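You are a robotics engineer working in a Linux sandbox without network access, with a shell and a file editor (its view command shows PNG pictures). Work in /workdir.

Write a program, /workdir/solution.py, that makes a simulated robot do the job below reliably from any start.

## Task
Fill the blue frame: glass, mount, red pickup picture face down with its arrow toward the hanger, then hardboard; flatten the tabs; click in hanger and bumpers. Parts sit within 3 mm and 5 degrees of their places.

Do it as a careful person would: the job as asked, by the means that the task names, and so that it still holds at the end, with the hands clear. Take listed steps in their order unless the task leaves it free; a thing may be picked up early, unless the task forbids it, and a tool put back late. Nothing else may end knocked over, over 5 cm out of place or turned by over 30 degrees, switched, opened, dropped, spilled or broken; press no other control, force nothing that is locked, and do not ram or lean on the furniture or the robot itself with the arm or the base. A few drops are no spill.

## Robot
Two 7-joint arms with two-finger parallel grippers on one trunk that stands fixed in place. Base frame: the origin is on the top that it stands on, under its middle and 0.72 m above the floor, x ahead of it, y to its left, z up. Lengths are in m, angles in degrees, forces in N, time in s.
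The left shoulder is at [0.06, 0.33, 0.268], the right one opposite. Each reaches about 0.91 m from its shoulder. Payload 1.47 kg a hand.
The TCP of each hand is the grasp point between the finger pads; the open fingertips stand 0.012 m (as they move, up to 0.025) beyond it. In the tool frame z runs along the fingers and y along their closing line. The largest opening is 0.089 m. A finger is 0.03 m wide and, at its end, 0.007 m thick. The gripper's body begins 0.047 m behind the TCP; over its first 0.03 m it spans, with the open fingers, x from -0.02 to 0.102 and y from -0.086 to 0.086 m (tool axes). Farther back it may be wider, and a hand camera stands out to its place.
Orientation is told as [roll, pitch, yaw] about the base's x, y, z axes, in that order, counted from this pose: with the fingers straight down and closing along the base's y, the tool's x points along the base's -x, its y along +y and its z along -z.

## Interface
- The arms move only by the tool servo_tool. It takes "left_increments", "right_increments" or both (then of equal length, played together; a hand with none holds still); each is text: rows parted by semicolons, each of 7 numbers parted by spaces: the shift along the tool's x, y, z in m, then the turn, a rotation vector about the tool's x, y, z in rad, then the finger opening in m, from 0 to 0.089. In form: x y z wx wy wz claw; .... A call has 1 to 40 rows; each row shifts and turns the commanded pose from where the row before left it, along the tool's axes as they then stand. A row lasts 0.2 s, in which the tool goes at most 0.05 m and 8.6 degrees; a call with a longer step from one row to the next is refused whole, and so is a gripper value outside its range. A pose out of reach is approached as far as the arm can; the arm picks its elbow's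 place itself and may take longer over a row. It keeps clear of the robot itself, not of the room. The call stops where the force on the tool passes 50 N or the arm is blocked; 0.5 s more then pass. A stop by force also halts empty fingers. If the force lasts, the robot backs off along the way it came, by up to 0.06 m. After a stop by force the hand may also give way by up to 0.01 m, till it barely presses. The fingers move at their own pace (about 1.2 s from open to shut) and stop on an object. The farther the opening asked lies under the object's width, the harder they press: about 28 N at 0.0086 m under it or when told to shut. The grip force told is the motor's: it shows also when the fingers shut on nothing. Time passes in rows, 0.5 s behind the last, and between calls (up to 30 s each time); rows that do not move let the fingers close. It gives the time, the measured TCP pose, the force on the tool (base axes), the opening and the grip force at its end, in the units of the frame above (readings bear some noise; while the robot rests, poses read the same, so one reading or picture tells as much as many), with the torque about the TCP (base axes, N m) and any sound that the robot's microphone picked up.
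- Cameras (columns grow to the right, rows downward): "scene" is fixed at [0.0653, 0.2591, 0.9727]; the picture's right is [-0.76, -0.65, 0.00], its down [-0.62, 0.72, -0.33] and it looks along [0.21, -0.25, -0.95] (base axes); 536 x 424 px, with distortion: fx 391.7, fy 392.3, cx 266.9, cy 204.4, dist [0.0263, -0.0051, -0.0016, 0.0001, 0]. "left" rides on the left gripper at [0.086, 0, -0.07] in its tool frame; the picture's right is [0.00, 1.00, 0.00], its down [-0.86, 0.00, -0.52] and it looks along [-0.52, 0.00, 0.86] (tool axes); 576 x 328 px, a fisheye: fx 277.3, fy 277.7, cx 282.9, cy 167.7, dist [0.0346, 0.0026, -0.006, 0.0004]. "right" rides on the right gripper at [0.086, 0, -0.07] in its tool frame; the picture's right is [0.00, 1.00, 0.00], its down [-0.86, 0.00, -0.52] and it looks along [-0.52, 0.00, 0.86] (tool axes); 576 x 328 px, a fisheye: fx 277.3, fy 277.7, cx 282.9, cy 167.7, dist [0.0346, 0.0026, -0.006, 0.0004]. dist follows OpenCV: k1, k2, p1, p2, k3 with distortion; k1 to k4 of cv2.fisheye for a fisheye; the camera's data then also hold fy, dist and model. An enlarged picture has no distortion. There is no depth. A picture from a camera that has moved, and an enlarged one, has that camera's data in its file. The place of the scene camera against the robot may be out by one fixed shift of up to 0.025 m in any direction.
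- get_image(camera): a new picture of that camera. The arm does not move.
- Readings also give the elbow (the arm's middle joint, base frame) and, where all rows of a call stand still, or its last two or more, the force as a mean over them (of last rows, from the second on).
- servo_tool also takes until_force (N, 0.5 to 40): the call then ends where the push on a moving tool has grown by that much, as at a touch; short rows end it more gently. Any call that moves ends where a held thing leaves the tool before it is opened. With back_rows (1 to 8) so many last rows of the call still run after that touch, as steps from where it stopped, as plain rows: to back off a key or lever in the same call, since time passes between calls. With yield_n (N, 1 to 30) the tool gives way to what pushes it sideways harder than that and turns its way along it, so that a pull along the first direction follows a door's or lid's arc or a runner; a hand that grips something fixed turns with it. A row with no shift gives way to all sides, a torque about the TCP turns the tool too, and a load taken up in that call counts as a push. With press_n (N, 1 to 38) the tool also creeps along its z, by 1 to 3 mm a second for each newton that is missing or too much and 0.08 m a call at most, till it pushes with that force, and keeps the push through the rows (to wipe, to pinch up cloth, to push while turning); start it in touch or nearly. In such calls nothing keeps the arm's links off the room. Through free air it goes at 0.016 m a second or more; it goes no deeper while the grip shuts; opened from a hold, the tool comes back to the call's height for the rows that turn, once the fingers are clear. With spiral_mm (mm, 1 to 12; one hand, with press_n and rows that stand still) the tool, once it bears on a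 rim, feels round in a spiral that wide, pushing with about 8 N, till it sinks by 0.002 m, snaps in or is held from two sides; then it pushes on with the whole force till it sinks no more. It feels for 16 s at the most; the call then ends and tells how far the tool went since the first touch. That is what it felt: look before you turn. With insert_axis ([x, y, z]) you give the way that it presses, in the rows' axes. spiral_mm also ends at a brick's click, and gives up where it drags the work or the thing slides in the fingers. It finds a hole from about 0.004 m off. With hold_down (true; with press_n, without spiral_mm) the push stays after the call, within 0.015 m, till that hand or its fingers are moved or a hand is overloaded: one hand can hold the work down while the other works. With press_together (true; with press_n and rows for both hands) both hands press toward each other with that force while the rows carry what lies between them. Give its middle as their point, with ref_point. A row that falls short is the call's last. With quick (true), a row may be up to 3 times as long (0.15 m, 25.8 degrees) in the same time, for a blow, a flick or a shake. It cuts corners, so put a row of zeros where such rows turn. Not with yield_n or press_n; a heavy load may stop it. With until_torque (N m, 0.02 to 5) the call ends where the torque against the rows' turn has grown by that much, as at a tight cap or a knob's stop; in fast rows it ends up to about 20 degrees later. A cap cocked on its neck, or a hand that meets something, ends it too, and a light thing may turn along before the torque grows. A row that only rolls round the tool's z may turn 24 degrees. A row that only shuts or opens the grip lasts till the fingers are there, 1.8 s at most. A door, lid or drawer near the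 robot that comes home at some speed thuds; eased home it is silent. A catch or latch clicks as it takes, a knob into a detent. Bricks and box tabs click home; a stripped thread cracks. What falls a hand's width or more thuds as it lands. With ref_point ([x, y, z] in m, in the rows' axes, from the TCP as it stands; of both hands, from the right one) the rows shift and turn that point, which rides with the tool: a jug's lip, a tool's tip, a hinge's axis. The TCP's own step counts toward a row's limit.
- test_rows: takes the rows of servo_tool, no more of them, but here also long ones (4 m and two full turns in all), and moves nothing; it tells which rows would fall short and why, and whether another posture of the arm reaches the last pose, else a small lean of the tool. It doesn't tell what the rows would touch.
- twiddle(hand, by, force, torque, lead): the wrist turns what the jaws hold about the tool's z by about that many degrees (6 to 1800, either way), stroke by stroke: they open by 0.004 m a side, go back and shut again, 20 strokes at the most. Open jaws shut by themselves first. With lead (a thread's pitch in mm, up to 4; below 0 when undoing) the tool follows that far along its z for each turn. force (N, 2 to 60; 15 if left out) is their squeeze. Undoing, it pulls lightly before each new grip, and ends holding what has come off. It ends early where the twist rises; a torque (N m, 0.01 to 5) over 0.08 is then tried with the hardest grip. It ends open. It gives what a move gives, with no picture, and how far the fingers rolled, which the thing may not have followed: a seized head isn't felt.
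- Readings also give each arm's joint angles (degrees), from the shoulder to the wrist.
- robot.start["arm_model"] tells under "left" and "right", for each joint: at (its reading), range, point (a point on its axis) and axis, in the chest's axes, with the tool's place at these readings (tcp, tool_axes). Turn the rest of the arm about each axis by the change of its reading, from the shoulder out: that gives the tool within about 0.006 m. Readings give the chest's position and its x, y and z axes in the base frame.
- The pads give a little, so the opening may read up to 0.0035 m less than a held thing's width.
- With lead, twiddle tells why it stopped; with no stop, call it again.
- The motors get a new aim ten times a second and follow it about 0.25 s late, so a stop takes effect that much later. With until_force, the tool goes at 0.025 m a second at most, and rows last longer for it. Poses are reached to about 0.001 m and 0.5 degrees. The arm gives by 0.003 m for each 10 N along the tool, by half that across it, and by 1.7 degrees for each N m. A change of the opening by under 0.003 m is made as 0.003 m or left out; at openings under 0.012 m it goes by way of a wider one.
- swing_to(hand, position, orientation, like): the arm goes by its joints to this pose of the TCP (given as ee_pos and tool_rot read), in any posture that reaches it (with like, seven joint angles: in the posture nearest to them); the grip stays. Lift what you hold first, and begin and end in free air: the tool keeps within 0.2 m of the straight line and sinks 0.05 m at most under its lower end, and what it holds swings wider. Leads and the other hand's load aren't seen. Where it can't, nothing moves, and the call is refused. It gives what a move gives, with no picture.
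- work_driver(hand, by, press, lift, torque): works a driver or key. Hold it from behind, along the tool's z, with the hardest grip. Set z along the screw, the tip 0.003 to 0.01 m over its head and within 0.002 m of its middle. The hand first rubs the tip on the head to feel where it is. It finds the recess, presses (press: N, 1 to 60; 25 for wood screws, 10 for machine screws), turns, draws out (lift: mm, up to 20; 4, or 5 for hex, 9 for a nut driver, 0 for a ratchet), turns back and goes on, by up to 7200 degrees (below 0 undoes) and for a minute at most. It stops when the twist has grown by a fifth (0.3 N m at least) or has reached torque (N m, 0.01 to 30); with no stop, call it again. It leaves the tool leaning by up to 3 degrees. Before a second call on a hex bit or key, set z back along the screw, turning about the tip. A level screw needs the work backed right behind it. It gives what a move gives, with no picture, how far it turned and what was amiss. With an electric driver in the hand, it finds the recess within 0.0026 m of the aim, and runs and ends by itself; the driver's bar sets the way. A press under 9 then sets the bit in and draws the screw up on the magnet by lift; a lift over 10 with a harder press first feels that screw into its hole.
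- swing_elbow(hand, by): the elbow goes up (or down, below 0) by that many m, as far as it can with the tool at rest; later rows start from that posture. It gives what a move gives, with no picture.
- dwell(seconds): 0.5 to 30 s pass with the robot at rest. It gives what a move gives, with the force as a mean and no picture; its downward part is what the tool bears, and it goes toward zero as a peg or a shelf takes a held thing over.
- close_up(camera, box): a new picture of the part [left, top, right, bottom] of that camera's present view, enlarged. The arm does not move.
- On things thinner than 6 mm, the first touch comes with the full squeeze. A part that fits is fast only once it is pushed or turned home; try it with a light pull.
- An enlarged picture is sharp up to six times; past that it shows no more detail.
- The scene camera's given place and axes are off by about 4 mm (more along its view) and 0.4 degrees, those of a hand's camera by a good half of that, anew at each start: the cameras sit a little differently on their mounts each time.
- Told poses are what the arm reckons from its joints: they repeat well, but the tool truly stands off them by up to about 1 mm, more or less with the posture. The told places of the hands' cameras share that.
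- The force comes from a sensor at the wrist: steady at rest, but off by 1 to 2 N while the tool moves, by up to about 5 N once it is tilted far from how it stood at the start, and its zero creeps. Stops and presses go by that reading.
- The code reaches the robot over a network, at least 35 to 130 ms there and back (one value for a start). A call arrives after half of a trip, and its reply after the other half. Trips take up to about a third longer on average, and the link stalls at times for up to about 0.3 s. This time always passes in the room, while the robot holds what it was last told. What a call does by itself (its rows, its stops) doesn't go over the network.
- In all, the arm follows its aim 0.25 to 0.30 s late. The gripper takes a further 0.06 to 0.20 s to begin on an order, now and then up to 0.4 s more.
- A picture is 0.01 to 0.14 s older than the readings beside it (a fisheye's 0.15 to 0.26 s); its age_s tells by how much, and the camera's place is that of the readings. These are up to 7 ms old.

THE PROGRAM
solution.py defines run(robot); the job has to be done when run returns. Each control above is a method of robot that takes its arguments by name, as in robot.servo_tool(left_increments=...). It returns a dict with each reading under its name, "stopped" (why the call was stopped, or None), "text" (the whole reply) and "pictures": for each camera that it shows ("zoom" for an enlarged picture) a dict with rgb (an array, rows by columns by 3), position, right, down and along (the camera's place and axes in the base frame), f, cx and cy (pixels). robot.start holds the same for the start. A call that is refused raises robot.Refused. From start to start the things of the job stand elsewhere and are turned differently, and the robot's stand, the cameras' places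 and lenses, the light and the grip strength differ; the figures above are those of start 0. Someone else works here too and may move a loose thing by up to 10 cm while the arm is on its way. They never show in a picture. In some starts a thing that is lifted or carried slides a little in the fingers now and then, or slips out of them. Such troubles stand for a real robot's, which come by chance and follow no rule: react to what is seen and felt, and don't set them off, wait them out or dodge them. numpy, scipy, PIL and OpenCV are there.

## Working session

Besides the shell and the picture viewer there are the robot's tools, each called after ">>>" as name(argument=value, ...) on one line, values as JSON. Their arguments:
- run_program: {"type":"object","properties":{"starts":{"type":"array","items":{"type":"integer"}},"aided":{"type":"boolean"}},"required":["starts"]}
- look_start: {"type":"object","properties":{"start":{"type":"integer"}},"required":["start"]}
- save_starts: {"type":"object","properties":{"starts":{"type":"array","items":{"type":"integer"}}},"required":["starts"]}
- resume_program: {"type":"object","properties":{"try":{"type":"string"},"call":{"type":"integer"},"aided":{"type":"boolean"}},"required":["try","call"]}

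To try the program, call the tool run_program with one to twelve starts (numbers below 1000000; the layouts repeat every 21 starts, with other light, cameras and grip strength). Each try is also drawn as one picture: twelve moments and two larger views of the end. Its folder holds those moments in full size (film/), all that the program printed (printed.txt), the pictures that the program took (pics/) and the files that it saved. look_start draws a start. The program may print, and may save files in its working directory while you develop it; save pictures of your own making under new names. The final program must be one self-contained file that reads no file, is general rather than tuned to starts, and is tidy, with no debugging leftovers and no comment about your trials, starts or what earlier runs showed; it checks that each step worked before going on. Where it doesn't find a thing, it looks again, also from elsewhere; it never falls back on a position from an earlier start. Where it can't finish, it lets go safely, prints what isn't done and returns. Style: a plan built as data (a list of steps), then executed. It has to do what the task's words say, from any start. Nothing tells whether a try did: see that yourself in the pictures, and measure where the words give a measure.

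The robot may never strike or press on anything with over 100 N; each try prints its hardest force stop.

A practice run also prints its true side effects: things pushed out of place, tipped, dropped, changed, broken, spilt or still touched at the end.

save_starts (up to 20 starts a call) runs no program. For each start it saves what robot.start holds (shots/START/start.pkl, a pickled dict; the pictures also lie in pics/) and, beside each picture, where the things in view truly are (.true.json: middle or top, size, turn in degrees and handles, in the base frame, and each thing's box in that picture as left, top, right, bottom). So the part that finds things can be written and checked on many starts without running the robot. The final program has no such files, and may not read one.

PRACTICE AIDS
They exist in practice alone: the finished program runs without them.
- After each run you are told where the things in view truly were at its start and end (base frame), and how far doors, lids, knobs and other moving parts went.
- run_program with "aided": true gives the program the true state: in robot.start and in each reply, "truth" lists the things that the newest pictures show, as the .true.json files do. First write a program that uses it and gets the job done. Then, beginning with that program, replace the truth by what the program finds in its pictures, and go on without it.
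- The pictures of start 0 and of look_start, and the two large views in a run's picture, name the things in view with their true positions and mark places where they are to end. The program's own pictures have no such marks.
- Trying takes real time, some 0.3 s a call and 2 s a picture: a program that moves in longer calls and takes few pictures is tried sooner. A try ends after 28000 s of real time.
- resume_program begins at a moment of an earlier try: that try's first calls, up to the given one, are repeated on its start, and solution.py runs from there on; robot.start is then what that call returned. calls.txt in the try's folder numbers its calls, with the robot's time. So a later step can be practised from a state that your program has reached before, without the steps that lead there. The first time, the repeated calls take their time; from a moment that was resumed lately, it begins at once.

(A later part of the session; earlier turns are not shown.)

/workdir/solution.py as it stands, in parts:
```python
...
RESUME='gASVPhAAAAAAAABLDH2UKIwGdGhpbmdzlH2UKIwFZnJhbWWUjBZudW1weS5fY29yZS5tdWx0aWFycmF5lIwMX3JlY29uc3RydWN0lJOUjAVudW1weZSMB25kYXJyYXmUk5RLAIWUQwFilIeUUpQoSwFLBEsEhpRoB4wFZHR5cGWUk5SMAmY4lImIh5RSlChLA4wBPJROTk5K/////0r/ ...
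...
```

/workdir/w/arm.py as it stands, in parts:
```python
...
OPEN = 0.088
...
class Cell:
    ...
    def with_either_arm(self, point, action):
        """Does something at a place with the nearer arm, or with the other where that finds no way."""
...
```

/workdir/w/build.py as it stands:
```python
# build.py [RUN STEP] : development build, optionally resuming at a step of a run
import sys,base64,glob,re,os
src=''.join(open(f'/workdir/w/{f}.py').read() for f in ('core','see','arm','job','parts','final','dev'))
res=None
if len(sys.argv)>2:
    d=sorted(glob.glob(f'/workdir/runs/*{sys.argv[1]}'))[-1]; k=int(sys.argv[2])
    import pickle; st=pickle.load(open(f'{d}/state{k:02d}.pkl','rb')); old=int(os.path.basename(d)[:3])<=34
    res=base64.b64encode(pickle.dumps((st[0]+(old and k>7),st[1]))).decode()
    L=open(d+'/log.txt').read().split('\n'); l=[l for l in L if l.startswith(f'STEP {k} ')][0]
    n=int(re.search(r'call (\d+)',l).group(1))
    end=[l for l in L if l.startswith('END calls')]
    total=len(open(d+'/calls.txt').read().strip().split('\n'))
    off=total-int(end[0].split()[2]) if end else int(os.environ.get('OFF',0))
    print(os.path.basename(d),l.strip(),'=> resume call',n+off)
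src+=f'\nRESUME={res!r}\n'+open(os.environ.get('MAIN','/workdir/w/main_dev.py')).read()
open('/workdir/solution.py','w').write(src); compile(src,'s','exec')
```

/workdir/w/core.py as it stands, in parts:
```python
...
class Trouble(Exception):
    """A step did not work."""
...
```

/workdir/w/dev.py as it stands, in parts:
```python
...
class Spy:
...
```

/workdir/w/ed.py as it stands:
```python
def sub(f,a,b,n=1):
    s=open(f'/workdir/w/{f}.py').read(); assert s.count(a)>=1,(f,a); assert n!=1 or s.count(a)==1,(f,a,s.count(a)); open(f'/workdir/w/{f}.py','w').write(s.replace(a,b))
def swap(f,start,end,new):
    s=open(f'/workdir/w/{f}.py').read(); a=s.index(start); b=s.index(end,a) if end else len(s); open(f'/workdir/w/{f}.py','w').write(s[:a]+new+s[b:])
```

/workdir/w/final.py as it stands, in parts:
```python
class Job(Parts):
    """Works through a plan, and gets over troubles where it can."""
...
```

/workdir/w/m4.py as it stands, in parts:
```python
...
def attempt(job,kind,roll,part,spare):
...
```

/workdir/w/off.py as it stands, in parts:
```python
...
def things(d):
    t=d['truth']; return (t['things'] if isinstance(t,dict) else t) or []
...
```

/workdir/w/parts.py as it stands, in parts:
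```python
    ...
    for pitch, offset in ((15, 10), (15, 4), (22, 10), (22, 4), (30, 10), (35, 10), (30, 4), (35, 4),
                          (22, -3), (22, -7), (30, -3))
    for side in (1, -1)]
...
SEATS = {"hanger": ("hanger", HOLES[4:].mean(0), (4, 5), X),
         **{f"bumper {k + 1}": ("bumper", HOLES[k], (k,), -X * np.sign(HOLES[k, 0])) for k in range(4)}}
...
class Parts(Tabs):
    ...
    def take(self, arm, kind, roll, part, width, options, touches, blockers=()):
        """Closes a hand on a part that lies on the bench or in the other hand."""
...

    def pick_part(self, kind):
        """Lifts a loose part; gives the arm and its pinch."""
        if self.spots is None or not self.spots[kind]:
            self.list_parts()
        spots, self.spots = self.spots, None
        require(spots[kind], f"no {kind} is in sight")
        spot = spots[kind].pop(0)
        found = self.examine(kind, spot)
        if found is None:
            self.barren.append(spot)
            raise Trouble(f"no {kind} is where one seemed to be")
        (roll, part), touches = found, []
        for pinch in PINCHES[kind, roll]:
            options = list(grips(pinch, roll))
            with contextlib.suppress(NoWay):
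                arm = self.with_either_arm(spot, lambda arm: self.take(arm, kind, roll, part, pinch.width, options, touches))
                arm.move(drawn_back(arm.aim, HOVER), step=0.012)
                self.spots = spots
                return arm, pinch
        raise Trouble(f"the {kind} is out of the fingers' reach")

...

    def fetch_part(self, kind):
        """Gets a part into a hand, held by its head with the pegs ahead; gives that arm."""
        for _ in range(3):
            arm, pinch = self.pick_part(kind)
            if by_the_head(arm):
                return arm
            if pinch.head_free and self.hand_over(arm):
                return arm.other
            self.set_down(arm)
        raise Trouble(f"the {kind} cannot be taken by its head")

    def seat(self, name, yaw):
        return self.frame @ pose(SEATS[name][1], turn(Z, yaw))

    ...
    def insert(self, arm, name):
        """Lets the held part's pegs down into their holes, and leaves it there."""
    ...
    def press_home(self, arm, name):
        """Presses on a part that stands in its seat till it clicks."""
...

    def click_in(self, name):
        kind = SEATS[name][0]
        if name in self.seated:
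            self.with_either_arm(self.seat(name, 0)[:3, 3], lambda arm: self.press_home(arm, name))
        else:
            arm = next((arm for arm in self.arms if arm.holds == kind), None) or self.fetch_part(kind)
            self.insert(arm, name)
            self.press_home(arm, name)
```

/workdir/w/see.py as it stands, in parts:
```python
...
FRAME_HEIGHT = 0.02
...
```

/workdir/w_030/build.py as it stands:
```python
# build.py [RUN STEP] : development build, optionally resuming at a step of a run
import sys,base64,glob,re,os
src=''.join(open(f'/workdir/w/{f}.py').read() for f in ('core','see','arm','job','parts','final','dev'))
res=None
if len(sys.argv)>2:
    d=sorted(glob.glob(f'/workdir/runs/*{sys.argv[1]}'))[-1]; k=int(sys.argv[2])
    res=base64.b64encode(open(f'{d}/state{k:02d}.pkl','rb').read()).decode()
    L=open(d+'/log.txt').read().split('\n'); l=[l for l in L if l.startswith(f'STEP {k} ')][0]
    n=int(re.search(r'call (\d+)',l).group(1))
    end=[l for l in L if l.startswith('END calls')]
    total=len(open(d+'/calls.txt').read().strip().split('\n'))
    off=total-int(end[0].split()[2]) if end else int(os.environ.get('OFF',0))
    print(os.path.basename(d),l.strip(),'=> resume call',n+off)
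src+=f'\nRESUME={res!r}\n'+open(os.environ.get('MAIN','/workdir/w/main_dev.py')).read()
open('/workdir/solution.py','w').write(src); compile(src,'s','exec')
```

```bash
cd /workdir && python - <<'E'
exec(open('w/ed.py').read())
sub('parts',"(22, -3), (22, -7), (30, -3))","(22, -3), (22, -7), (30, -3), (35, -3), (35, -4))")
sub('parts','''    def pick_part(self, kind):
        """Lifts a loose part; gives the arm and its pinch."""''','''    def pick_part(self, kind, goal):
        """Lifts a loose part, from the hardboard with the arm nearer its goal; gives the arm and its pinch."""''')
sub('parts','''        (roll, part), touches = found, []
''','''        (roll, part), touches = found, []
        near = goal if part[2, 3] > FRAME_HEIGHT else spot
''')
sub('parts',"self.with_either_arm(spot, lambda arm: self.take(","self.with_either_arm(near, lambda arm: self.take(")
sub('parts','''        raise Trouble(f"the {kind} is out of the fingers' reach")''','''        self.barren.append(spot)
        raise Trouble(f"the {kind} is out of the fingers' reach")''')
sub('parts',"def fetch_part(self, kind):","def fetch_part(self, kind, goal):")
sub('parts',"self.pick_part(kind)","self.pick_part(kind, goal)")
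swap('parts',"    def click_in(self, name):",None,'''    def click_in(self, name):
        kind, goal = SEATS[name][0], self.seat(name, 0)[:3, 3]
        if name in self.seated:
            self.with_either_arm(goal, lambda arm: self.press_home(arm, name))
        else:
            arm = next((arm for arm in self.arms if arm.holds == kind), None) or self.fetch_part(kind, goal)
            self.insert(arm, name)
            self.press_home(arm, name)
''')
E
cat > w/x8.py <<'E'

def run(robot):
    import base64
    robot=Spy(robot); job=Job(robot)
    first,d=pickle.loads(base64.b64decode(RESUME))
    for a,s in zip(job.arms,d.pop('_arms')): a.__dict__.update(s); a.opening=min(OPEN,a.width)
    job.__dict__.update(d); del job.things['loose bumper 0']
    job.spots['bumper'][0]=np.array([0.146,-0.341,0])
    print(job.attempt(Job.click_in,'bumper 1'))
E
MAIN=w/x8.py python w/build.py 050_start211 12; cat w/see.py
```

```text
050_start211 STEP 12 click in the bumper 1 call 388 t 658.4 => resume call 388


# --------------------------------------------------------------------------- shapes and their edges
class Shape:
    """Upright convex prisms, each (outline, low, high), with points along their edges."""

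    def __init__(self, spacing, *prisms):
        self.solids, rows = [], []
        for outline, low, high in prisms:
            following = np.roll(outline, -1, axis=0)
            sides = [unit([b[1] - a[1], a[0] - b[0], 0]) for a, b in zip(outline, following)]
            self.solids.append((np.array([*sides, Z, -Z]), np.r_[np.sum(np.array(sides)[:, :2] * outline, 1), high, -low]))
            for k, (a, b) in enumerate(zip(outline, following)):
                for start, end, neighbour, sharp in (((*a, high), (*b, high), Z, True), ((*a, low), (*b, low), -Z, True),
                                                     ((*a, low), (*a, high), sides[k - 1], len(outline) == 4)):
                    run = np.subtract(end, start)
                    count = math.ceil(np.linalg.norm(run) / spacing)
                    rows += [[*(start + run * (i + 0.5) / count), *(run / count), *sides[k], *neighbour, sharp]
                             for i in range(count)]
        self.points, self.runs, self.face, self.neighbour, self.sharp = np.hsplit(np.array(rows), [3, 6, 9, 12])

    def hides(self, points, eye):
        hidden = np.zeros(len(points), bool)
        for normals, offsets in self.solids:
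            slope = (eye - points) @ normals.T + 1e-12
            cross = (offsets - 5e-5 - points @ normals.T) / slope
            hidden |= np.where(slope < 0, cross, 0).max(1) < np.where(slope > 0, cross, 1).min(1)
        return hidden

    def edges(self, at, view, blockers=()):
        """The edge points that show in a view, and the piece of edge that each stands for."""
        eye = apply(inverse(at), view.eye)
        one, two = (np.sum(normals * (eye - self.points), 1) > 0 for normals in (self.face, self.neighbour))
        shown = (one ^ two) | (one & two & (self.sharp[:, 0] > 0))
        shown[shown] = ~self.hides(self.points[shown], eye)
        points, runs = apply(at, self.points[shown]), self.runs[shown] @ at[:3, :3].T
        keep = in_sight(view, points, blockers)
        return points[keep], runs[keep]


def in_sight(view, points, blockers):
    """Which points are in the picture and behind none of the blockers (shape, pose)."""
    keep = view.inside(view.project(points), 4)
    for shape, place in blockers:
        keep &= ~shape.hides(apply(inverse(place), points), apply(inverse(place), view.eye))
    return keep


def slab(length, width, low, high, middle=(0, 0)):
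    return np.array([[-1, -1], [1, -1], [1, 1], [-1, 1]]) * [length / 2, width / 2] + middle, low, high


def rod(radius, low, high, x=0.0, sides=32):
    return np.array([heading(360 * k / sides)[:2] * radius + [x, 0] for k in range(sides)]), low, high


def edge_profiles(view, pixels, along, reach):
    """How clearly an edge (0 to 1) runs along `along`, at half pixels up to `reach` across it."""
    across = along[:, ::-1] * [1, -1]
    grid = pixels[:, None] + across[:, None] * np.arange(-reach, reach + 0.1, 0.5)[:, None]
    colours = np.mean([view.sample(grid + along[:, None] * side) for side in (-2, -1, 0, 1, 2)], axis=0)
    change = np.linalg.norm(gaussian_filter1d(np.log(colours + 20), 1.6, axis=1, order=1), axis=2)
    return change / (maximum_filter1d(change, 9, axis=1) + 0.012)


def fit(shape, views, start, leeway, axes=None, blockers=()):
    """Moves a shape till its edges lie on edges in the views; gives its pose and the share that does.

    `leeway` holds the likely shifts (m) and turns (degrees) about the given axes."""
    axes = pose(start[:3, 3]) if axes is None else axes
    twists = np.diag(np.r_[leeway[:3], np.radians(leeway[3:])])[np.array(leeway) > 0]
    size, chance = len(twists), np.random.default_rng(0)

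    def moved(amounts):
        return axes @ nudge(amounts @ twists) @ inverse(axes) @ start
    amounts, share = np.zeros(size), 0.0
    for spread in (1.0, 0.3, 0.08):
        at, seen = moved(amounts), []
        for view in views:
            points, runs = shape.edges(at, view, blockers)
            if len(points) < 4:
                continue
            pixels = view.project(points)
            along = view.project(points + runs / 2) - view.project(points - runs / 2)
            length = np.linalg.norm(along, axis=1) + 1e-9
            along /= length[:, None]
            shifts = [view.project(apply(moved(amounts + 0.01 * one) @ inverse(at), points)) - pixels
                      for one in np.eye(size)]
            seen.append((view, pixels, along, length / view.scale(at[:3, 3]),
                         100 * np.sum(shifts * (along[:, ::-1] * [1, -1]), 2)))
        if not seen:
            return start, 0.0
        slopes, weights = np.hstack([s[4] for s in seen]), np.hstack([s[3] for s in seen])
        reach = int(min(120, 6 + 2.5 * spread * np.linalg.norm(slopes, axis=0).max()))
        table = np.vstack([edge_profiles(*s[:3], reach) for s in seen])
        middle, scatter = np.zeros(size), np.eye(size) * spread
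        for _ in range(12):
            blur = np.median(np.linalg.norm(scatter @ slopes, axis=0)) * 0.35
            soft = maximum_filter1d(table, 1 + 2 * int(blur), axis=1)
            tries = middle + chance.standard_normal((150 * size, size)) @ scatter
            columns = np.clip(np.rint(2 * (tries @ slopes + reach)).astype(int), 0, table.shape[1] - 1)
            shares = soft[np.arange(len(table)), columns] @ weights / weights.sum()
            order = np.argsort(0.004 * np.sum((amounts + tries) ** 2, 1) - shares)[:15 * size]
            middle, share = tries[order].mean(0), shares[order[0]]
            scatter = np.linalg.cholesky(np.atleast_2d(np.cov(tries[order].T)) * 1.3 + 1e-8 * np.eye(size)).T
        amounts = amounts + middle
    return moved(amounts), share


def flattened(view, plane, half, pitch):
    """The view laid onto the x-y plane of a pose (rows along y), and which of it is in the picture."""
    x, y = np.meshgrid(*(np.arange(-round(h / pitch), round(h / pitch) + 1) * pitch for h in half))
    points = apply(plane, np.dstack([x, y, 0 * x]))
    pixels = view.project(points)
    ahead = apply(inverse(view.camera), points)
    return view.sample(pixels), view.inside(pixels) & (ahead[..., 2] > 0.3 * np.linalg.norm(ahead, axis=2)), points


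def blueness(colours):
    return (colours[..., 2] - colours[..., 0]) / (colours[..., 2] + colours[..., 0] + 25)


# --------------------------------------------------------------------------- the frame
# The frame's pose has its origin in the middle of its upper side and its y toward the hanger.
FRAME_HALF = np.array([0.113, 0.088])
RECESS_HALF = np.array([0.0915, 0.0665])
RECESS_DEPTH = 0.0095
FRAME_HEIGHT = 0.02
HOLES = np.array([[0.101, 0.076, 0], [-0.101, 0.076, 0], [-0.101, -0.076, 0], [0.101, -0.076, 0],
                  [0.016, 0.077, 0], [-0.016, 0.077, 0]])
HOLE_RADII = [0.00245] * 4 + [0.00205] * 2
FRAME = Shape(0.006, slab(*2 * FRAME_HALF - 0.001, -0.017, -0.0003), slab(*2 * RECESS_HALF + 0.001, 0, 0))
# A tab's pose has its origin on the hinge and its y toward the recess.
TABS = [pose([x, y, -0.001], turn(Z, yaw)) for x, y, yaw in (
    (0.05, 0.0665, 180), (-0.05, 0.0665, 180), (-0.0915, 0, -90), (-0.05, -0.0665, 0), (0.05, -0.0665, 0), (0.0915, 0, 90))]
BENCH = pose([0.27, 0, 0])


def spot_frame(views, around=BENCH, half=(0.35, 0.6)):
    """The frame's rough pose, either way round, from the ring of blue that it makes; or None."""
    votes, count = 0, 0
    for view in views:
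        colours, seen, points = flattened(view, pose([*around[:2, 3], FRAME_HEIGHT]), half, 0.002)
        votes, count = votes + seen * (blueness(colours) > 0.19), count + seen
    blue = (votes / np.maximum(count, 1)).astype(np.float32)
    grid = np.dstack(np.meshgrid(*[np.arange(-80, 81) * 0.002] * 2))
    best = (0.3, None)
    for yaw in range(0, 180, 2):
        outside = (np.abs(grid @ turn(Z, yaw)[:2, :2]) - FRAME_HALF).max(2)
        ring = (outside < 0) & (outside > -0.026)
        beside = (np.abs(outside + 0.013) < 0.035) & (np.abs(outside + 0.013) > 0.017)
        match = cv2.filter2D(blue, -1, ring / ring.sum() - beside / beside.sum(), borderType=cv2.BORDER_CONSTANT)
        if match.max() > best[0]:
            best = match.max(), pose(points.reshape(-1, 3)[match.argmax()], turn(Z, yaw))
    return best[1]


def disc(inner, outer):
    """A kernel that covers a ring with these radii in pixels."""
    steps = np.arange(-math.ceil(outer), math.ceil(outer) + 1)
    radius = np.hypot(*np.meshgrid(steps, steps))
    return ((radius >= inner) & (radius <= outer)).astype(np.uint8)


def averaged(image, kernel):
    return cv2.filter2D(image, -1, kernel / kernel.sum())


def find_hole(view, frame, number):
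    """The pixel in the middle of one of the frame's holes, or None."""
    pitch = 0.00025
    colours, seen, points = flattened(view, frame @ pose(HOLES[number]), (0.009, 0.009), pitch)
    radius, shade = HOLE_RADII[number] / pitch, cv2.GaussianBlur(colours[..., 2], (0, 0), 2)
    ring = disc(radius + 7, radius + 10)
    wood = cv2.erode((seen & (blueness(cv2.GaussianBlur(colours, (0, 0), 2)) > 0.12)) * shade, ring, borderValue=0)
    contrast = 1 - averaged(shade, disc(0, 0.7 * radius)) / (wood + 1e-3)
    if contrast.max() < 0.2:
        return None
    row, column = np.unravel_index(contrast.argmax(), contrast.shape)
    near = np.hypot(*(np.indices(shade.shape) - np.array([row, column])[:, None, None])) < radius + 7
    rim, dark = averaged(shade, ring)[row, column], shade[near].min()
    weight = np.clip(((rim - shade) / (rim - dark) - 0.3) / 0.4, 0, 1) * near
    if not 0.5 < weight.sum() / (math.pi * radius ** 2) < 1.7:
        return None
    return view.project(np.tensordot(weight, points, 2) / weight.sum())


def find_holes(view, frame):
    """The pixels of the open holes by their numbers."""
    found = {number: find_hole(view, frame, number) for number in range(len(HOLES))}
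    return {number: pixel for number, pixel in found.items() if pixel is not None}


def rails_show(view, frame, blockers=()):
    """Tells whether the rails of a frame at this pose look blue, as far as they are in sight."""
    corners = np.c_[slab(*(FRAME_HALF + RECESS_HALF), 0, 0)[0], np.zeros(4)]
    for start, end in zip(corners, np.roll(corners, 1, axis=0)):
        points = apply(frame, np.linspace(start, end, 30))
        pixels = view.project(points[in_sight(view, points, blockers)])
        if len(pixels) > 11 and np.mean(blueness(view.sample(pixels[None])) > 0.12) < 0.4:
            return False
    return True


def fit_frame(view, guess, blockers=()):
    """The frame's pose near a guess, from its edges and open holes; or None."""
    frame, share = fit(FRAME, [view], guess, (0.006, 0.006, 0, 0, 0, 2), blockers=blockers)
    if share < 0.42 or not rails_show(view, frame, blockers):
        return None
    holes = find_holes(view, frame)
    if len(holes) >= 3:
        seen = apply(inverse(frame), view.on_plane(list(holes.values()), frame[:3, 3], frame[:3, 2]))
        known = HOLES[list(holes)]
        yaw = np.angle(np.vdot((known - known.mean(0)) @ [1, 1j, 0], (seen - seen.mean(0)) @ [1, 1j, 0]), deg=True)
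        change = placed(turn(Z, yaw), known.mean(0), seen.mean(0))
        if np.abs(apply(change, known) - seen).max() < 0.001:
            return frame @ change
    return frame


def tab_shows(view, tab):
    """Tells whether a tab stands out from the hardboard over the whole length that it has when flat."""
    def contrast(inward):
        shade = np.log(flattened(view, tab @ pose([0, inward, 0]), (0.012, 0.0005), 0.0005)[0] + 20).mean(0)
        return max(min(np.linalg.norm(shade[first:first + 5].mean(0) - side.mean(0)) for side in (shade[:8], shade[-8:]))
                   for first in (20, 22, 24))
    return contrast(0.013) > max(0.3, 0.6 * contrast(0.008))


def calibrate(sightings, frame):
    """From (view, holes) pairs: the frame's pose, the correction of the camera's mount and whether all fits."""
    doubt = np.r_[[0.02, 0.02, 0.0005, 0.01, 0.01, 0.2], [0.003] * 3, [0.005] * 3,
                  np.tile([0.0004] * 3 + [0.0007] * 3, len(sightings))]
    frame = at_height(frame, FRAME_HEIGHT)

    def misfit(x):
        at, errors = frame @ nudge(x[:6]), []
        for (view, holes), sag in zip(sightings, x[12:].reshape(-1, 6)):
            pixels = view.project(apply(at, HOLES[list(holes)]), view.told @ nudge(x[6:12] + sag))
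            errors.append((pixels - list(holes.values())) / view.scale(frame[:3, 3]))
        return np.vstack(errors).ravel()
    best = least_squares(lambda x: np.r_[misfit(x) / 0.0001, x / doubt], 0 * doubt, x_scale=doubt).x
    sound = np.abs(best / doubt)[6:].max() < 4 and np.abs(misfit(best)).max() < 0.001
    return frame @ nudge(best[:6]), nudge(best[6:12]), sound


# --------------------------------------------------------------------------- the sheets
# A sheet's pose has its origin in the middle of its upper edge, its x along that edge and its z up.
SHEET_LENGTH, SHEET_WIDTH = 0.18, 0.13
RACK_TOP = 0.134
THICKNESS = {"glass": 0.002, "mount": 0.0016, "picture": 0.0012, "hardboard": 0.003}
ARROW = np.array([[0, 45], [17, 15], [5.5, 15], [5.5, -28], [-5.5, -28], [-5.5, 15], [-17, 15]]) / 1000
SHEETS = {name: Shape(0.005, slab(SHEET_LENGTH, thickness, -SHEET_WIDTH, 0)) for name, thickness in THICKNESS.items()}


def spot_sheets(views):
    """Rough poses of the four upright sheets, from the upper edges on which the views agree; or None."""
    fields, count = [], 0
    for view in views:
        colours, seen, points = flattened(view, shifted(BENCH, Z * RACK_TOP), (0.3, 0.55), 0.001)
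        down, across = np.gradient(np.log(cv2.GaussianBlur(colours, (0, 0), 0.8) + 20), axis=(0, 1))
        field = cv2.GaussianBlur(np.dstack([np.sum(down ** 2 - across ** 2, 2), -2 * np.sum(down * across, 2)]), (0, 0), 1.5)
        field = field / (np.linalg.norm(field, axis=2, keepdims=True) + 0.001)
        fields.append(np.where(seen[..., None], field, np.nan)[::2, ::2].astype(np.float32))
        count = count + seen[::2, ::2]
    fields, points, grid = np.array(fields), points[::2, ::2], np.dstack(np.meshgrid(*[np.arange(-46, 47) * 0.002] * 2))
    best = (0.25, None)
    for yaw in range(0, 180, 2):
        agreed = np.where(count > 1, np.fmin.reduce(fields @ np.float32(heading(2 * yaw)[:2])), 0).clip(0)
        line = averaged(agreed, np.clip(1 - np.abs(grid @ heading(yaw + 90)[:2]) / 0.002, 0, 1)
                        * (np.abs(grid @ heading(yaw)[:2]) < SHEET_LENGTH / 2))
        found = []
        for _ in THICKNESS:
            found.append((line.max(), pose(points.reshape(-1, 3)[line.argmax()], turn(Z, yaw))))
            line[np.abs((points - found[-1][1][:3, 3]) @ heading(yaw + 90)) < 0.015] = 0
            line[np.linalg.norm(points - found[0][1][:3, 3], axis=2) > 0.16] = 0
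        if np.mean([score for score, _ in found]) > best[0]:
            best = np.mean([score for score, _ in found]), [at for _, at in found]
    return best[1]


def edge_colour(views, sheet):
    """The colour of a sheet's upper edge."""
    edge = apply(sheet, np.outer(np.linspace(-0.08, 0.08, 40), X))
    return np.median(np.vstack([view.sample(view.project(edge)[None])[0][view.inside(view.project(edge))]
                                for view in views]), 0)


def arrow_match(view, sheet):
    """How well the face of a sheet shows an arrow toward its upper edge, and toward its lower edge."""
    pitch = 0.001
    colours = flattened(view, sheet @ pose([0, 0, -SHEET_WIDTH / 2], basis(Z, Y)), (0.036, 0.054), pitch)[0]
    shade = np.log(colours.sum(2) + 20)
    shade -= np.median(shade, axis=1, keepdims=True)
    arrow = cv2.fillPoly(np.zeros((97, 61), np.float32), [np.rint(ARROW / pitch + [30, 48]).astype(np.int32)], -1.0)
    return [cv2.matchTemplate(shade, way, cv2.TM_CCOEFF_NORMED).max() for way in (arrow, arrow[::-1].copy())]


# --------------------------------------------------------------------------- hanger and bumpers
# Their poses have the origin where they bear on the frame, z away from the pegs and x along the hanger.
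PART_TOP, PEG = 0.009, 0.006
PARTS = {"bumper": Shape(0.0012, rod(0.0069, 0, 0.0085), rod(0.0023, -PEG, 0, sides=12)),
         "hanger": Shape(0.0015, slab(0.044, 0.012, 0.006, PART_TOP), slab(0.012, 0.012, 0, 0.006, (0.016, 0)),
                         slab(0.012, 0.012, 0, 0.006, (-0.016, 0)),
                         rod(0.0018, -PEG, 0, 0.016, 12), rod(0.0018, -PEG, 0, -0.016, 12))}
LEAST_EVIDENCE = {"bumper": 0.017, "hanger": 0.06}
# How a part may rest: its roll (on its pegs, tipped onto its rim, on its side, on its back), the height of its
# origin and the yaws that look different.
TIPPED = 52
RESTS = {"bumper": [(0, PEG, [0]), (TIPPED, 0.0055, range(0, 360, 45)), (90, 0.007, range(0, 360, 45)),
                    (180, PART_TOP, [0])],
         "hanger": [(0, PEG, range(0, 180, 20)), (90, 0.006, range(0, 360, 20)), (180, PART_TOP, range(0, 180, 20))]}


def part_colour(kind, colours):
    """A measure in which white plastic or brass stands out from the bench."""
    red, green, blue = np.moveaxis(colours + 8, -1, 0)
    if kind == "bumper":
        return np.log(np.minimum(red, blue) + 20) - 0.7 * np.abs(np.log(red / blue))
    return np.log(np.minimum(red, 1.35 * green) / blue).clip(0.55)


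def spot_parts(kind, views, around=BENCH, half=(0.25, 0.55)):
    """Places on a level top where such a part may lie, with their scores, the likeliest first."""
    maps, size = [], 6 if kind == "bumper" else 16
    for view in views:
        colours, seen, points = flattened(view, pose(around[:3, 3] + Z * 0.009), np.add(half, size / 1000), 0.001)
        measure = cv2.GaussianBlur(part_colour(kind, colours), (0, 0), 1.0)
        raised = cv2.morphologyEx(measure, cv2.MORPH_TOPHAT, disc(0, 13))
        blob = cv2.GaussianBlur(raised, (0, 0), 0.6 * size) - averaged(raised, disc(2 * size, 2 * size + 4))
        maps.append(np.where(cv2.erode(seen.astype(np.uint8), disc(0, size), borderValue=0) > 0, blob, np.inf))
    maps = np.sort(maps, axis=0)
    count = np.isfinite(maps).sum(0)
    score = np.where(count >= min(2, len(views)), np.take_along_axis(maps, (count // 3)[None], 0)[0], 0)
    peaks = (score == cv2.dilate(score, disc(0, 2 * size))) & (score > 0.01)
    order = np.argsort(-score[peaks])
    return list(zip(points[peaks][order] - Z * 0.009, score[peaks][order]))


def evidence(shape, views, at, blockers=()):
    """The length of the shape's edges (m a view) that the views bear out, less that which they belie."""
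    total = 0.0
    for view in views:
        points, runs = shape.edges(at, view, blockers)
        if len(points):
            along = view.project(points + runs / 2) - view.project(points - runs / 2)
            length = np.linalg.norm(along, axis=1) + 1e-9
            clarity = edge_profiles(view, view.project(points), along / length[:, None], 8)[:, 13:20].max(1)
            total += (clarity - 0.35) @ length / view.scale(at[:3, 3])
    return total / len(views)


def rest_axes(part, roll):
    """Axes in a part's middle whose z points away from what the part rests on."""
    return part @ pose([0, 0, 0.004], turn(X, -roll))


def find_part(kind, views, near):
    """The roll and pose of the part that rests near a place, or None."""
    spots = spot_parts(kind, views, pose(near), (0.035, 0.035))
    if not spots:
        return None
    spot = min(spots, key=lambda spot: np.linalg.norm(spot[0][:2] - near[:2]) / spot[1] ** 2)[0]
    shape, found = PARTS[kind], []

    def best_fit(roll, starts, leeway):
        fits = [fit(shape, views, start, leeway, rest_axes(start, roll))[0] for start in starts]
        return max(fits, key=lambda at: evidence(shape, views, at))
    for roll, height, yaws in RESTS[kind]:
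        starts = [at_height(placed(turn(Z, yaw) @ turn(X, roll), [0, 0, 0.004], spot), near[2] + height + 0.002)
                  for yaw in yaws]
        at = best_fit(roll, starts, (0.01 if kind == "hanger" else 0.005, 0.005, 0.003, 0, 0, yaws[-1] / len(yaws) / 2))
        if kind == "hanger":
            at = best_fit(roll, [at @ pose(X * slide) for slide in np.linspace(-0.024, 0.024, 7)],
                          (0.004, 0.002, 0.002, 0, 0, 3))
        singly = [evidence(shape, [view], fit(shape, [view], at, (0.0006, 0.0006, 0, 0, 0, 0))[0]) for view in views]
        afloat = max(0, abs(at[2, 3] - near[2] - height) - 0.003)
        found.append((np.mean(singly) - afloat, roll, at))
    support, roll, at = max(found, key=lambda f: f[0])
    log('FOUND', kind, roll, at[:3, 3] * 1000, round(azimuth(at[:3, 0])), {r: round(1000 * max(f[0] for f in found if f[1] == r)) for r, _, _ in RESTS[kind]})  #DEV
    return (roll, at) if support > LEAST_EVIDENCE[kind] else None
```

>>> resume_program(try="049_start211", call=461)

```text
start 211: the program ran to its end; ended at 977 s after 142 calls; force stops 0; side effects: none; picture: runs/053_start211/film.png
truly, at the start (base frame, m): blue frame middle [0.291, 0.015, 0.011], turned 90.0 degrees; glass pane middle [0.332, 0.285, 0.069], turned 90.0 degrees; window mount middle [0.294, 0.285, 0.069], turned 90.0 degrees; red pickup picture middle [0.256, 0.285, 0.069], turned 90.0 degrees; small hardboard back middle [0.218, 0.285, 0.069], turned 90.0 degrees; wall bumper middle [0.413, -0.022, 0.008], turned -126.0 degrees; wall bumper middle [0.174, -0.276, 0.008], turned 2.0 degrees; wall bumper middle [0.327, -0.33, 0.008], turned -96.0 degrees; wall bumper middle [0.382, -0.18, 0.008], turned -19.0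 degrees; brass hanger middle [0.117, 0.066, 0.006], turned 112.0 degrees; near left steel tab middle [0.359, -0.035, 0.026], turned to 100.0 degrees (shut 0.0, open 100.0); near right steel tab middle [0.359, 0.065, 0.026], turned to 100.0 degrees (shut 0.0, open 100.0); far left steel tab middle [0.224, -0.036, 0.026], turned to 100.0 degrees (shut 0.0, open 100.0); right steel tab middle [0.291, 0.108, 0.026], turned to 100.0 degrees (shut 0.0, open 100.0); far right steel tab middle [0.223, 0.064, 0.026], turned to 100.0 degrees (shut 0.0, open 100.0)
truly, at the end (base frame, m): blue frame middle [0.293, 0.016, 0.011], turned 91.0 degrees; small hardboard back middle [0.292, 0.016, 0.016], turned 91.0 degrees; wall bumper middle [0.413, -0.022, 0.008], turned -126.0 degrees; wall bumper middle [0.146, -0.341, 0.008], turned 16.0 degrees; wall bumper middle [0.37, -0.084, 0.022], turned -95.0 degrees; wall bumper middle [0.382, -0.18, 0.008], turned -19.0 degrees; brass hanger middle [0.37, 0.017, 0.022], turned -89.0 degrees; near left steel tab middle [0.353, -0.033, 0.019], turned to -0.0 degrees (shut 0.0, open 100.0); left steel tab middle [0.294, -0.068, 0.019], turned to -0.0 degrees (shut 0.0, open 100.0); far left steel tab middle [0.235, -0.035, 0.019], turned to -0.0 degrees (shut 0.0, open 100.0); near right steel tab middle [0.351, 0.067, 0.019], turned to -0.0 degrees (shut 0.0, open 100.0); right steel tab middle [0.292, 0.1, 0.019], turned to -0.0 degrees (shut 0.0, open 100.0); far right steel tab middle [0.233, 0.065, 0.019], turned to -0.0 degrees (shut 0.0, open 100.0); rag middle [0.005, -0.14, 0.002], its own corners [[0.096, -0.243, 0.001], [0.115, -0.214, 0.003], [-0.101, -0.205, 0.004], [-0.112, -0.21, 0.001]], 50% lying open; scrap tray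 middle [0.29, -0.5, 0.013], turned 90.0 degrees
truly, parts that move: near left steel tab turns from 0 (shut) to 100 (open) degrees: 100 at the start, -0 to 100 on the way, -0 at the end; near right steel tab turns from 0 (shut) to 100 (open) degrees: 100 at the start, -0 to 100 on the way, -0 at the end; far left steel tab turns from 0 (shut) to 100 (open) degrees: 100 at the start, -0 to 100 on the way, -0 at the end; right steel tab turns from 0 (shut) to 100 (open) degrees: 100 at the start, -0 to 100 on the way, -0 at the end; far right steel tab turns from 0 (shut) to 100 (open) degrees: 100 at the start, -0 to 100 on the way, -0 at the end; left steel tab turns from 0 (shut) to 100 (open) degrees: -0 at the start, -0 to -0 on the way, -0 at the end
None
```

```bash
cd /workdir && grep -v ' pic ' runs/053_start211/log.txt | cut -c1-170 | head -60
```

```text
#3 773 se r [ 190.  -298.1   93. ] [ 0 30 45] F [ 0.3 -0.1 -0.5] w 87.6 q [ 24 -31   5 169  -7  71 166]   
#4 778 sw r [ 188.3 -340.7  104. ] [   0  -30 -180] F [-0.1 -0.1 -0.3] w 87.6 q [ -2 -32   0 167  -1  75  -2]   
#6 780 sw r [ 167.3 -377.7  144.4] [  0 -30 120] F [-0.1 -0.4 -0.5] w 87.6 q [-42 -45  -1 167   8  86  16]   
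#8 781 se r [ 167.1 -378.1  104.4] [  0 -30 120] F [-0.3  0.1 -0.6] w 87.6 q [-41 -38  -1 171   9  76  14]   
#10 786 sw r [ 177.1 -394.8  273.2] [  0  30 -60] F [-0.1  0.1 -0.8] w 87.6 q [ -39  -45   -4  146    7  108 -161]   
#12 788 se r [ 176.7 -394.5   93. ] [  0  30 -60] F [ 0.   0.2 -0.6] w 87.6 q [ -39  -30   -5  169    7   71 -166]   
FOUND bumper 180 [ 146.09 -341.94    9.47] 0 {0: 19, 52: 12, 90: 12, 180: 27}
#14 792 se r [ 176.6 -394.5   92.8] [  0  30 -60] F [-0.2  0.2 -0.5] w 12.4 q [ -39  -31   -5  169    7   71 -166]   
#15 796 sw r [ 430.  -379.3  329.5] [  0   0 180] F [-0.1 -0.1 -0.6] w 12.4 q [ -8 -20   0 121   0  80  -8]   
#16 798 se l [430.2 379.7 329.9] [  0   0 180] F [ 0.7 -0.3 -0.5] w 12.0 q [ -7 -20  -1 121   0  80  -8]   
#17 801 se r [ 430.  -379.3  329.6] [   0    0 -180] F [-0.2 -0.1 -0.5] w 27.6 q [ -8 -20   0 121   0  80  -8]   
#18 805 sw r [ 176.  -350.   106.8] [  0 -35 165] F [ 0.2  0.1 -0.3] w 27.6 q [-11 -29  -1 166   1  78   2]   
#20 806 se r [ 176.6 -350.1   66.8] [  0 -35 165] F [-0.1  0.1 -0.5] w 27.6 q [-11 -20  -2 168   1  67   2]   
#21 TEST (row 2: the arm would meet the robot's body; short by 0.015 m and 0.0 degrees; no clear posture reaches the last pose from here)
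#22 807 se r [ 176.7 -350.1  106.9] [  0 -35 165] F [-0.2 -0.1 -1.1] w 27.6 q [-11 -28  -2 165   1  78   2]   
#23 808 sw r [ 178.1 -341.6  107.3] [  0 -35 180] F [-0.1 -0.1 -0.6] w 27.6 q [ -3 -28   0 165  -2  78  -2]   
#25 810 se r [ 178.9 -341.7   66.8] [  0 -35 180] F [ 0.2  0.1 -0.5] w 27.6 q [ -3 -20   0 168  -2  67  -2]   
#26 TEST (row 2: the arm would meet the robot's body; short by 0.014 m and 0.0 degrees; no clear posture reaches the last pose from here)
#27 811 se r [ 177.8 -341.7  107.6] [  0 -35 180] F [ 0.1  0.  -0.9] w 27.6 q [ -3 -29   0 166  -2  78  -2]   
#28 812 sw r [ 173.2 -357.7  108.9] [  0 -30 150] F [-0.1  0.2 -0.5] w 27.6 q [-22 -37  -1 169   4  78   6]   
#30 813 se r [ 173.2 -357.8   68.6] [  0 -30 150] F [-0.4 -0.1 -0.9] w 27.6 q [-21 -28  -1 172   4  66   6]   
#31 TEST (row 1: the arm would meet the robot's body; short by 0.006 m and 0.0 degrees; no clear posture reaches the last pose from here)
#32 815 sw r [ 176.5 -350.   109.3] [  0 -30 165] F [-0.2 -0.1 -0.7] w 27.6 q [-12 -36   0 168   1  77   2]   
#34 816 se r [ 176.8 -350.    69.1] [  0 -30 165] F [ 0.  -0.1 -0.4] w 27.6 q [-12 -27   0 171   2  66   2]   
#35 TEST (row 2: the arm would meet the robot's body; short by 0.011 m and 0.0 degrees; no clear posture reaches the last pose from here)
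#36 817 sw r [ 177.4 -342.5  109.4] [   0  -30 -180] F [ 0.3  0.  -0.5] w 27.6 q [ -3 -36   0 169  -2  77  -2]   
#38 818 se r [ 177.3 -342.    69.3] [  0 -30 180] F [-0.2  0.1 -0.2] w 27.6 q [ -3 -28   0 172  -2  66  -2]   
#39 TEST (row 2: the arm would meet the robot's body; short by 0.014 m and 0.0 degrees; no clear posture reaches the last pose from here)
#40 820 sw r [ 430.5 -379.1  330.5] [  0   0 180] F [ 0.1 -0.1 -0.5] w 27.6 q [ -7 -20   0 120   0  80  -7]   
#41 822 se l [430.2 379.7 329.9] [  0   0 180] F [ 0.5 -0.2 -0.7] w 28.1 q [ -7 -20  -1 121   0  80  -8]   
#42 827 sw l [ 169.2 -341.4   72.1] [   0  -22 -180] F [ 0.3 -0.4 -0.9] w 28.1 q [65 61 18 53  6 73 73]   
#43 TEST (row 1: the arm would meet the robot's body; short by 0.008 m and 0.0 degrees; no clear posture reaches the last pose from here)
#44 830 sw l [ 177.7 -342.   107.2] [  0 -35 180] F [ 0.3 -0.6 -1. ] w 28.1 q [67 74  7 24 26 94 69]   
#46 832 se l [ 178.5 -342.2   66.4] [  0 -35 180] F [ 0.2 -0.6 -0.9] w 28.1 q [68 74  3 30 30 90 65]   
#47 TEST (row 2: the arm would meet the robot's body; short by 0.015 m and 0.0 degrees; no clear posture reaches the last pose from here)
#48 834 se l [ 178.9 -341.6  107.2] [  0 -35 180] F [ 0.5 -1.1 -0.5] w 28.1 q [68 73  3 26 29 94 68]   
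#49 835 sw l [ 177.6 -342.    70. ] [  0 -30 180] F [ 0.4 -0.2 -1.3] w 28.1 q [70 68  0 40 28 84 64]   
#50 TEST (row 2: the arm would meet the robot's body; short by 0.013 m and 0.0 degrees; no clear posture reaches the last pose from here)
#51 837 se l [ 196.8 -287.3  150.7] [  0 -30 180] F [-0.2 -0.6 -0.6] w 28.1 q [68 46  0 64 28 83 60]   
#52 840 sw l [430.5 378.6 330. ] [  0   0 180] F [ 0.3 -0.5 -1. ] w 28.1 q [ -8 -20   0 120   0  80  -8]   
#53 844 sw r [ 176.4 -349.8  107.5] [  0 -35 165] F [ 0.1  0.3 -1. ] w 27.6 q [-11 -28  -2 165   1  78   2]   
#55 845 se r [ 177.  -349.8   66.7] [  0 -35 165] F [-0.2  0.  -0.2] w 27.6 q [-11 -20  -2 168   1  67   2]   
#56 TEST (row 2: the arm would meet the robot's body; short by 0.015 m and 0.0 degrees; no clear posture reaches the last pose from here)
#57 846 se r [ 176.5 -349.8  107.1] [  0 -35 165] F [ 0.2 -0.1 -0.9] w 27.6 q [-12 -28   0 165   1  78   2]   
#58 847 sw r [ 178.  -342.1  107. ] [  0 -35 180] F [-0.3 -0.3 -0.6] w 27.6 q [ -3 -28   0 165  -2  78  -2]   
#60 848 se r [ 178.3 -341.7   67. ] [  0 -35 180] F [ 0.2  0.1 -0.2] w 27.6 q [ -3 -20   0 168  -2  67  -2]   
#61 TEST (row 2: the arm would meet the robot's body; short by 0.014 m and 0.0 degrees; no clear posture reaches the last pose from here)
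#62 850 se r [ 177.9 -341.9  107.2] [  0 -35 180] F [ 0.   0.2 -0.6] w 27.6 q [ -3 -28   0 165  -2  78  -2]   
#63 851 sw r [ 174.  -357.7  109. ] [  0 -30 150] F [-0.3  0.2 -0.7] w 27.6 q [-21 -36  -1 169   4  77   6]   
#65 852 se r [ 173.3 -357.3   69.2] [  0 -30 150] F [ 0.   0.3 -0.4] w 27.6 q [-21 -28  -1 172   4  66   6]   
#66 TEST (row 1: the arm would meet the robot's body; short by 0.006 m and 0.0 degrees; no clear posture reaches the last pose from here)
#67 853 sw r [ 176.3 -350.   109.3] [  0 -30 165] F [ 0.1 -0.2 -0.7] w 27.6 q [-12 -36   0 168   1  77   2]   
#69 854 se r [ 176.1 -350.    69.4] [  0 -30 165] F [ 0.3  0.  -0.3] w 27.6 q [-12 -27   0 171   1  66   2]   
#70 TEST (row 2: the arm would meet the robot's body; short by 0.011 m and 0.0 degrees; no clear posture reaches the last pose from here)
#71 856 sw r [ 177.8 -342.1  109. ] [   0  -30 -180] F [-0.2  0.  -0.5] w 27.6 q [ -3 -36   0 169  -2  77  -2]   
#73 857 se r [ 177.6 -341.9   69.3] [   0  -30 -180] F [ 0.   0.2 -0.3] w 27.6 q [ -3 -28   0 172  -2  66  -2]   
#74 TEST (row 2: the arm would meet the robot's body; short by 0.014 m and 0.0 degrees; no clear posture reaches the last pose from here)
TROUBLE the bumper is out of the fingers' reach call 74 ['click_in', 'fetch_part', 'pick_part']
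#75 859 sw r [ 430.  -379.7  330.5] [  0   0 180] F [ 0.  -0.1 -0.7] w 27.6 q [ -7 -20  -1 120   0  80  -7]   
#76 862 sw l [251.3  14.  224.7] [   0   20 -180] F [ 0.6  0.  -0.5] w 28.1 q [ 66 -25   3 145 -22  54  80]   
```

```bash
cd /workdir && python - <<'E'
exec(open('w/ed.py').read())
sub('parts',"(30, -3), (35, -3), (35, -4))","(30, -3), (35, -3))")
E
python w/make.py && mkdir -p w_054 && cp w/{head.txt,core.py,see.py,arm.py,job.py,parts.py,final.py,main_final.py} solution.py w_054/ && head -20 solution.py
```

```text
1805 lines, longest 125 over 130: 0
"""Fills the blue picture frame: glass, mount, picture and hardboard, then tabs, hanger and bumpers.

The hands' cameras are first measured against the frame's holes. Each sheet is drawn from the rack, stood against
one wall of the recess and let down on a finger. One hand then holds the frame while the other folds the tabs, and
the small parts are set into their holes and pressed till they click. PLAN, at the end, lists the steps; each
checks its own result and is tried again where that fails. Lengths are in m, angles in degrees, forces in N.
"""
import collections
import contextlib
import itertools
import math
import time

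import cv2
import numpy as np
from scipy.ndimage import gaussian_filter1d, maximum_filter1d
from scipy.optimize import least_squares
from scipy.spatial.distance import cdist
from scipy.spatial.transform import Rotation
```

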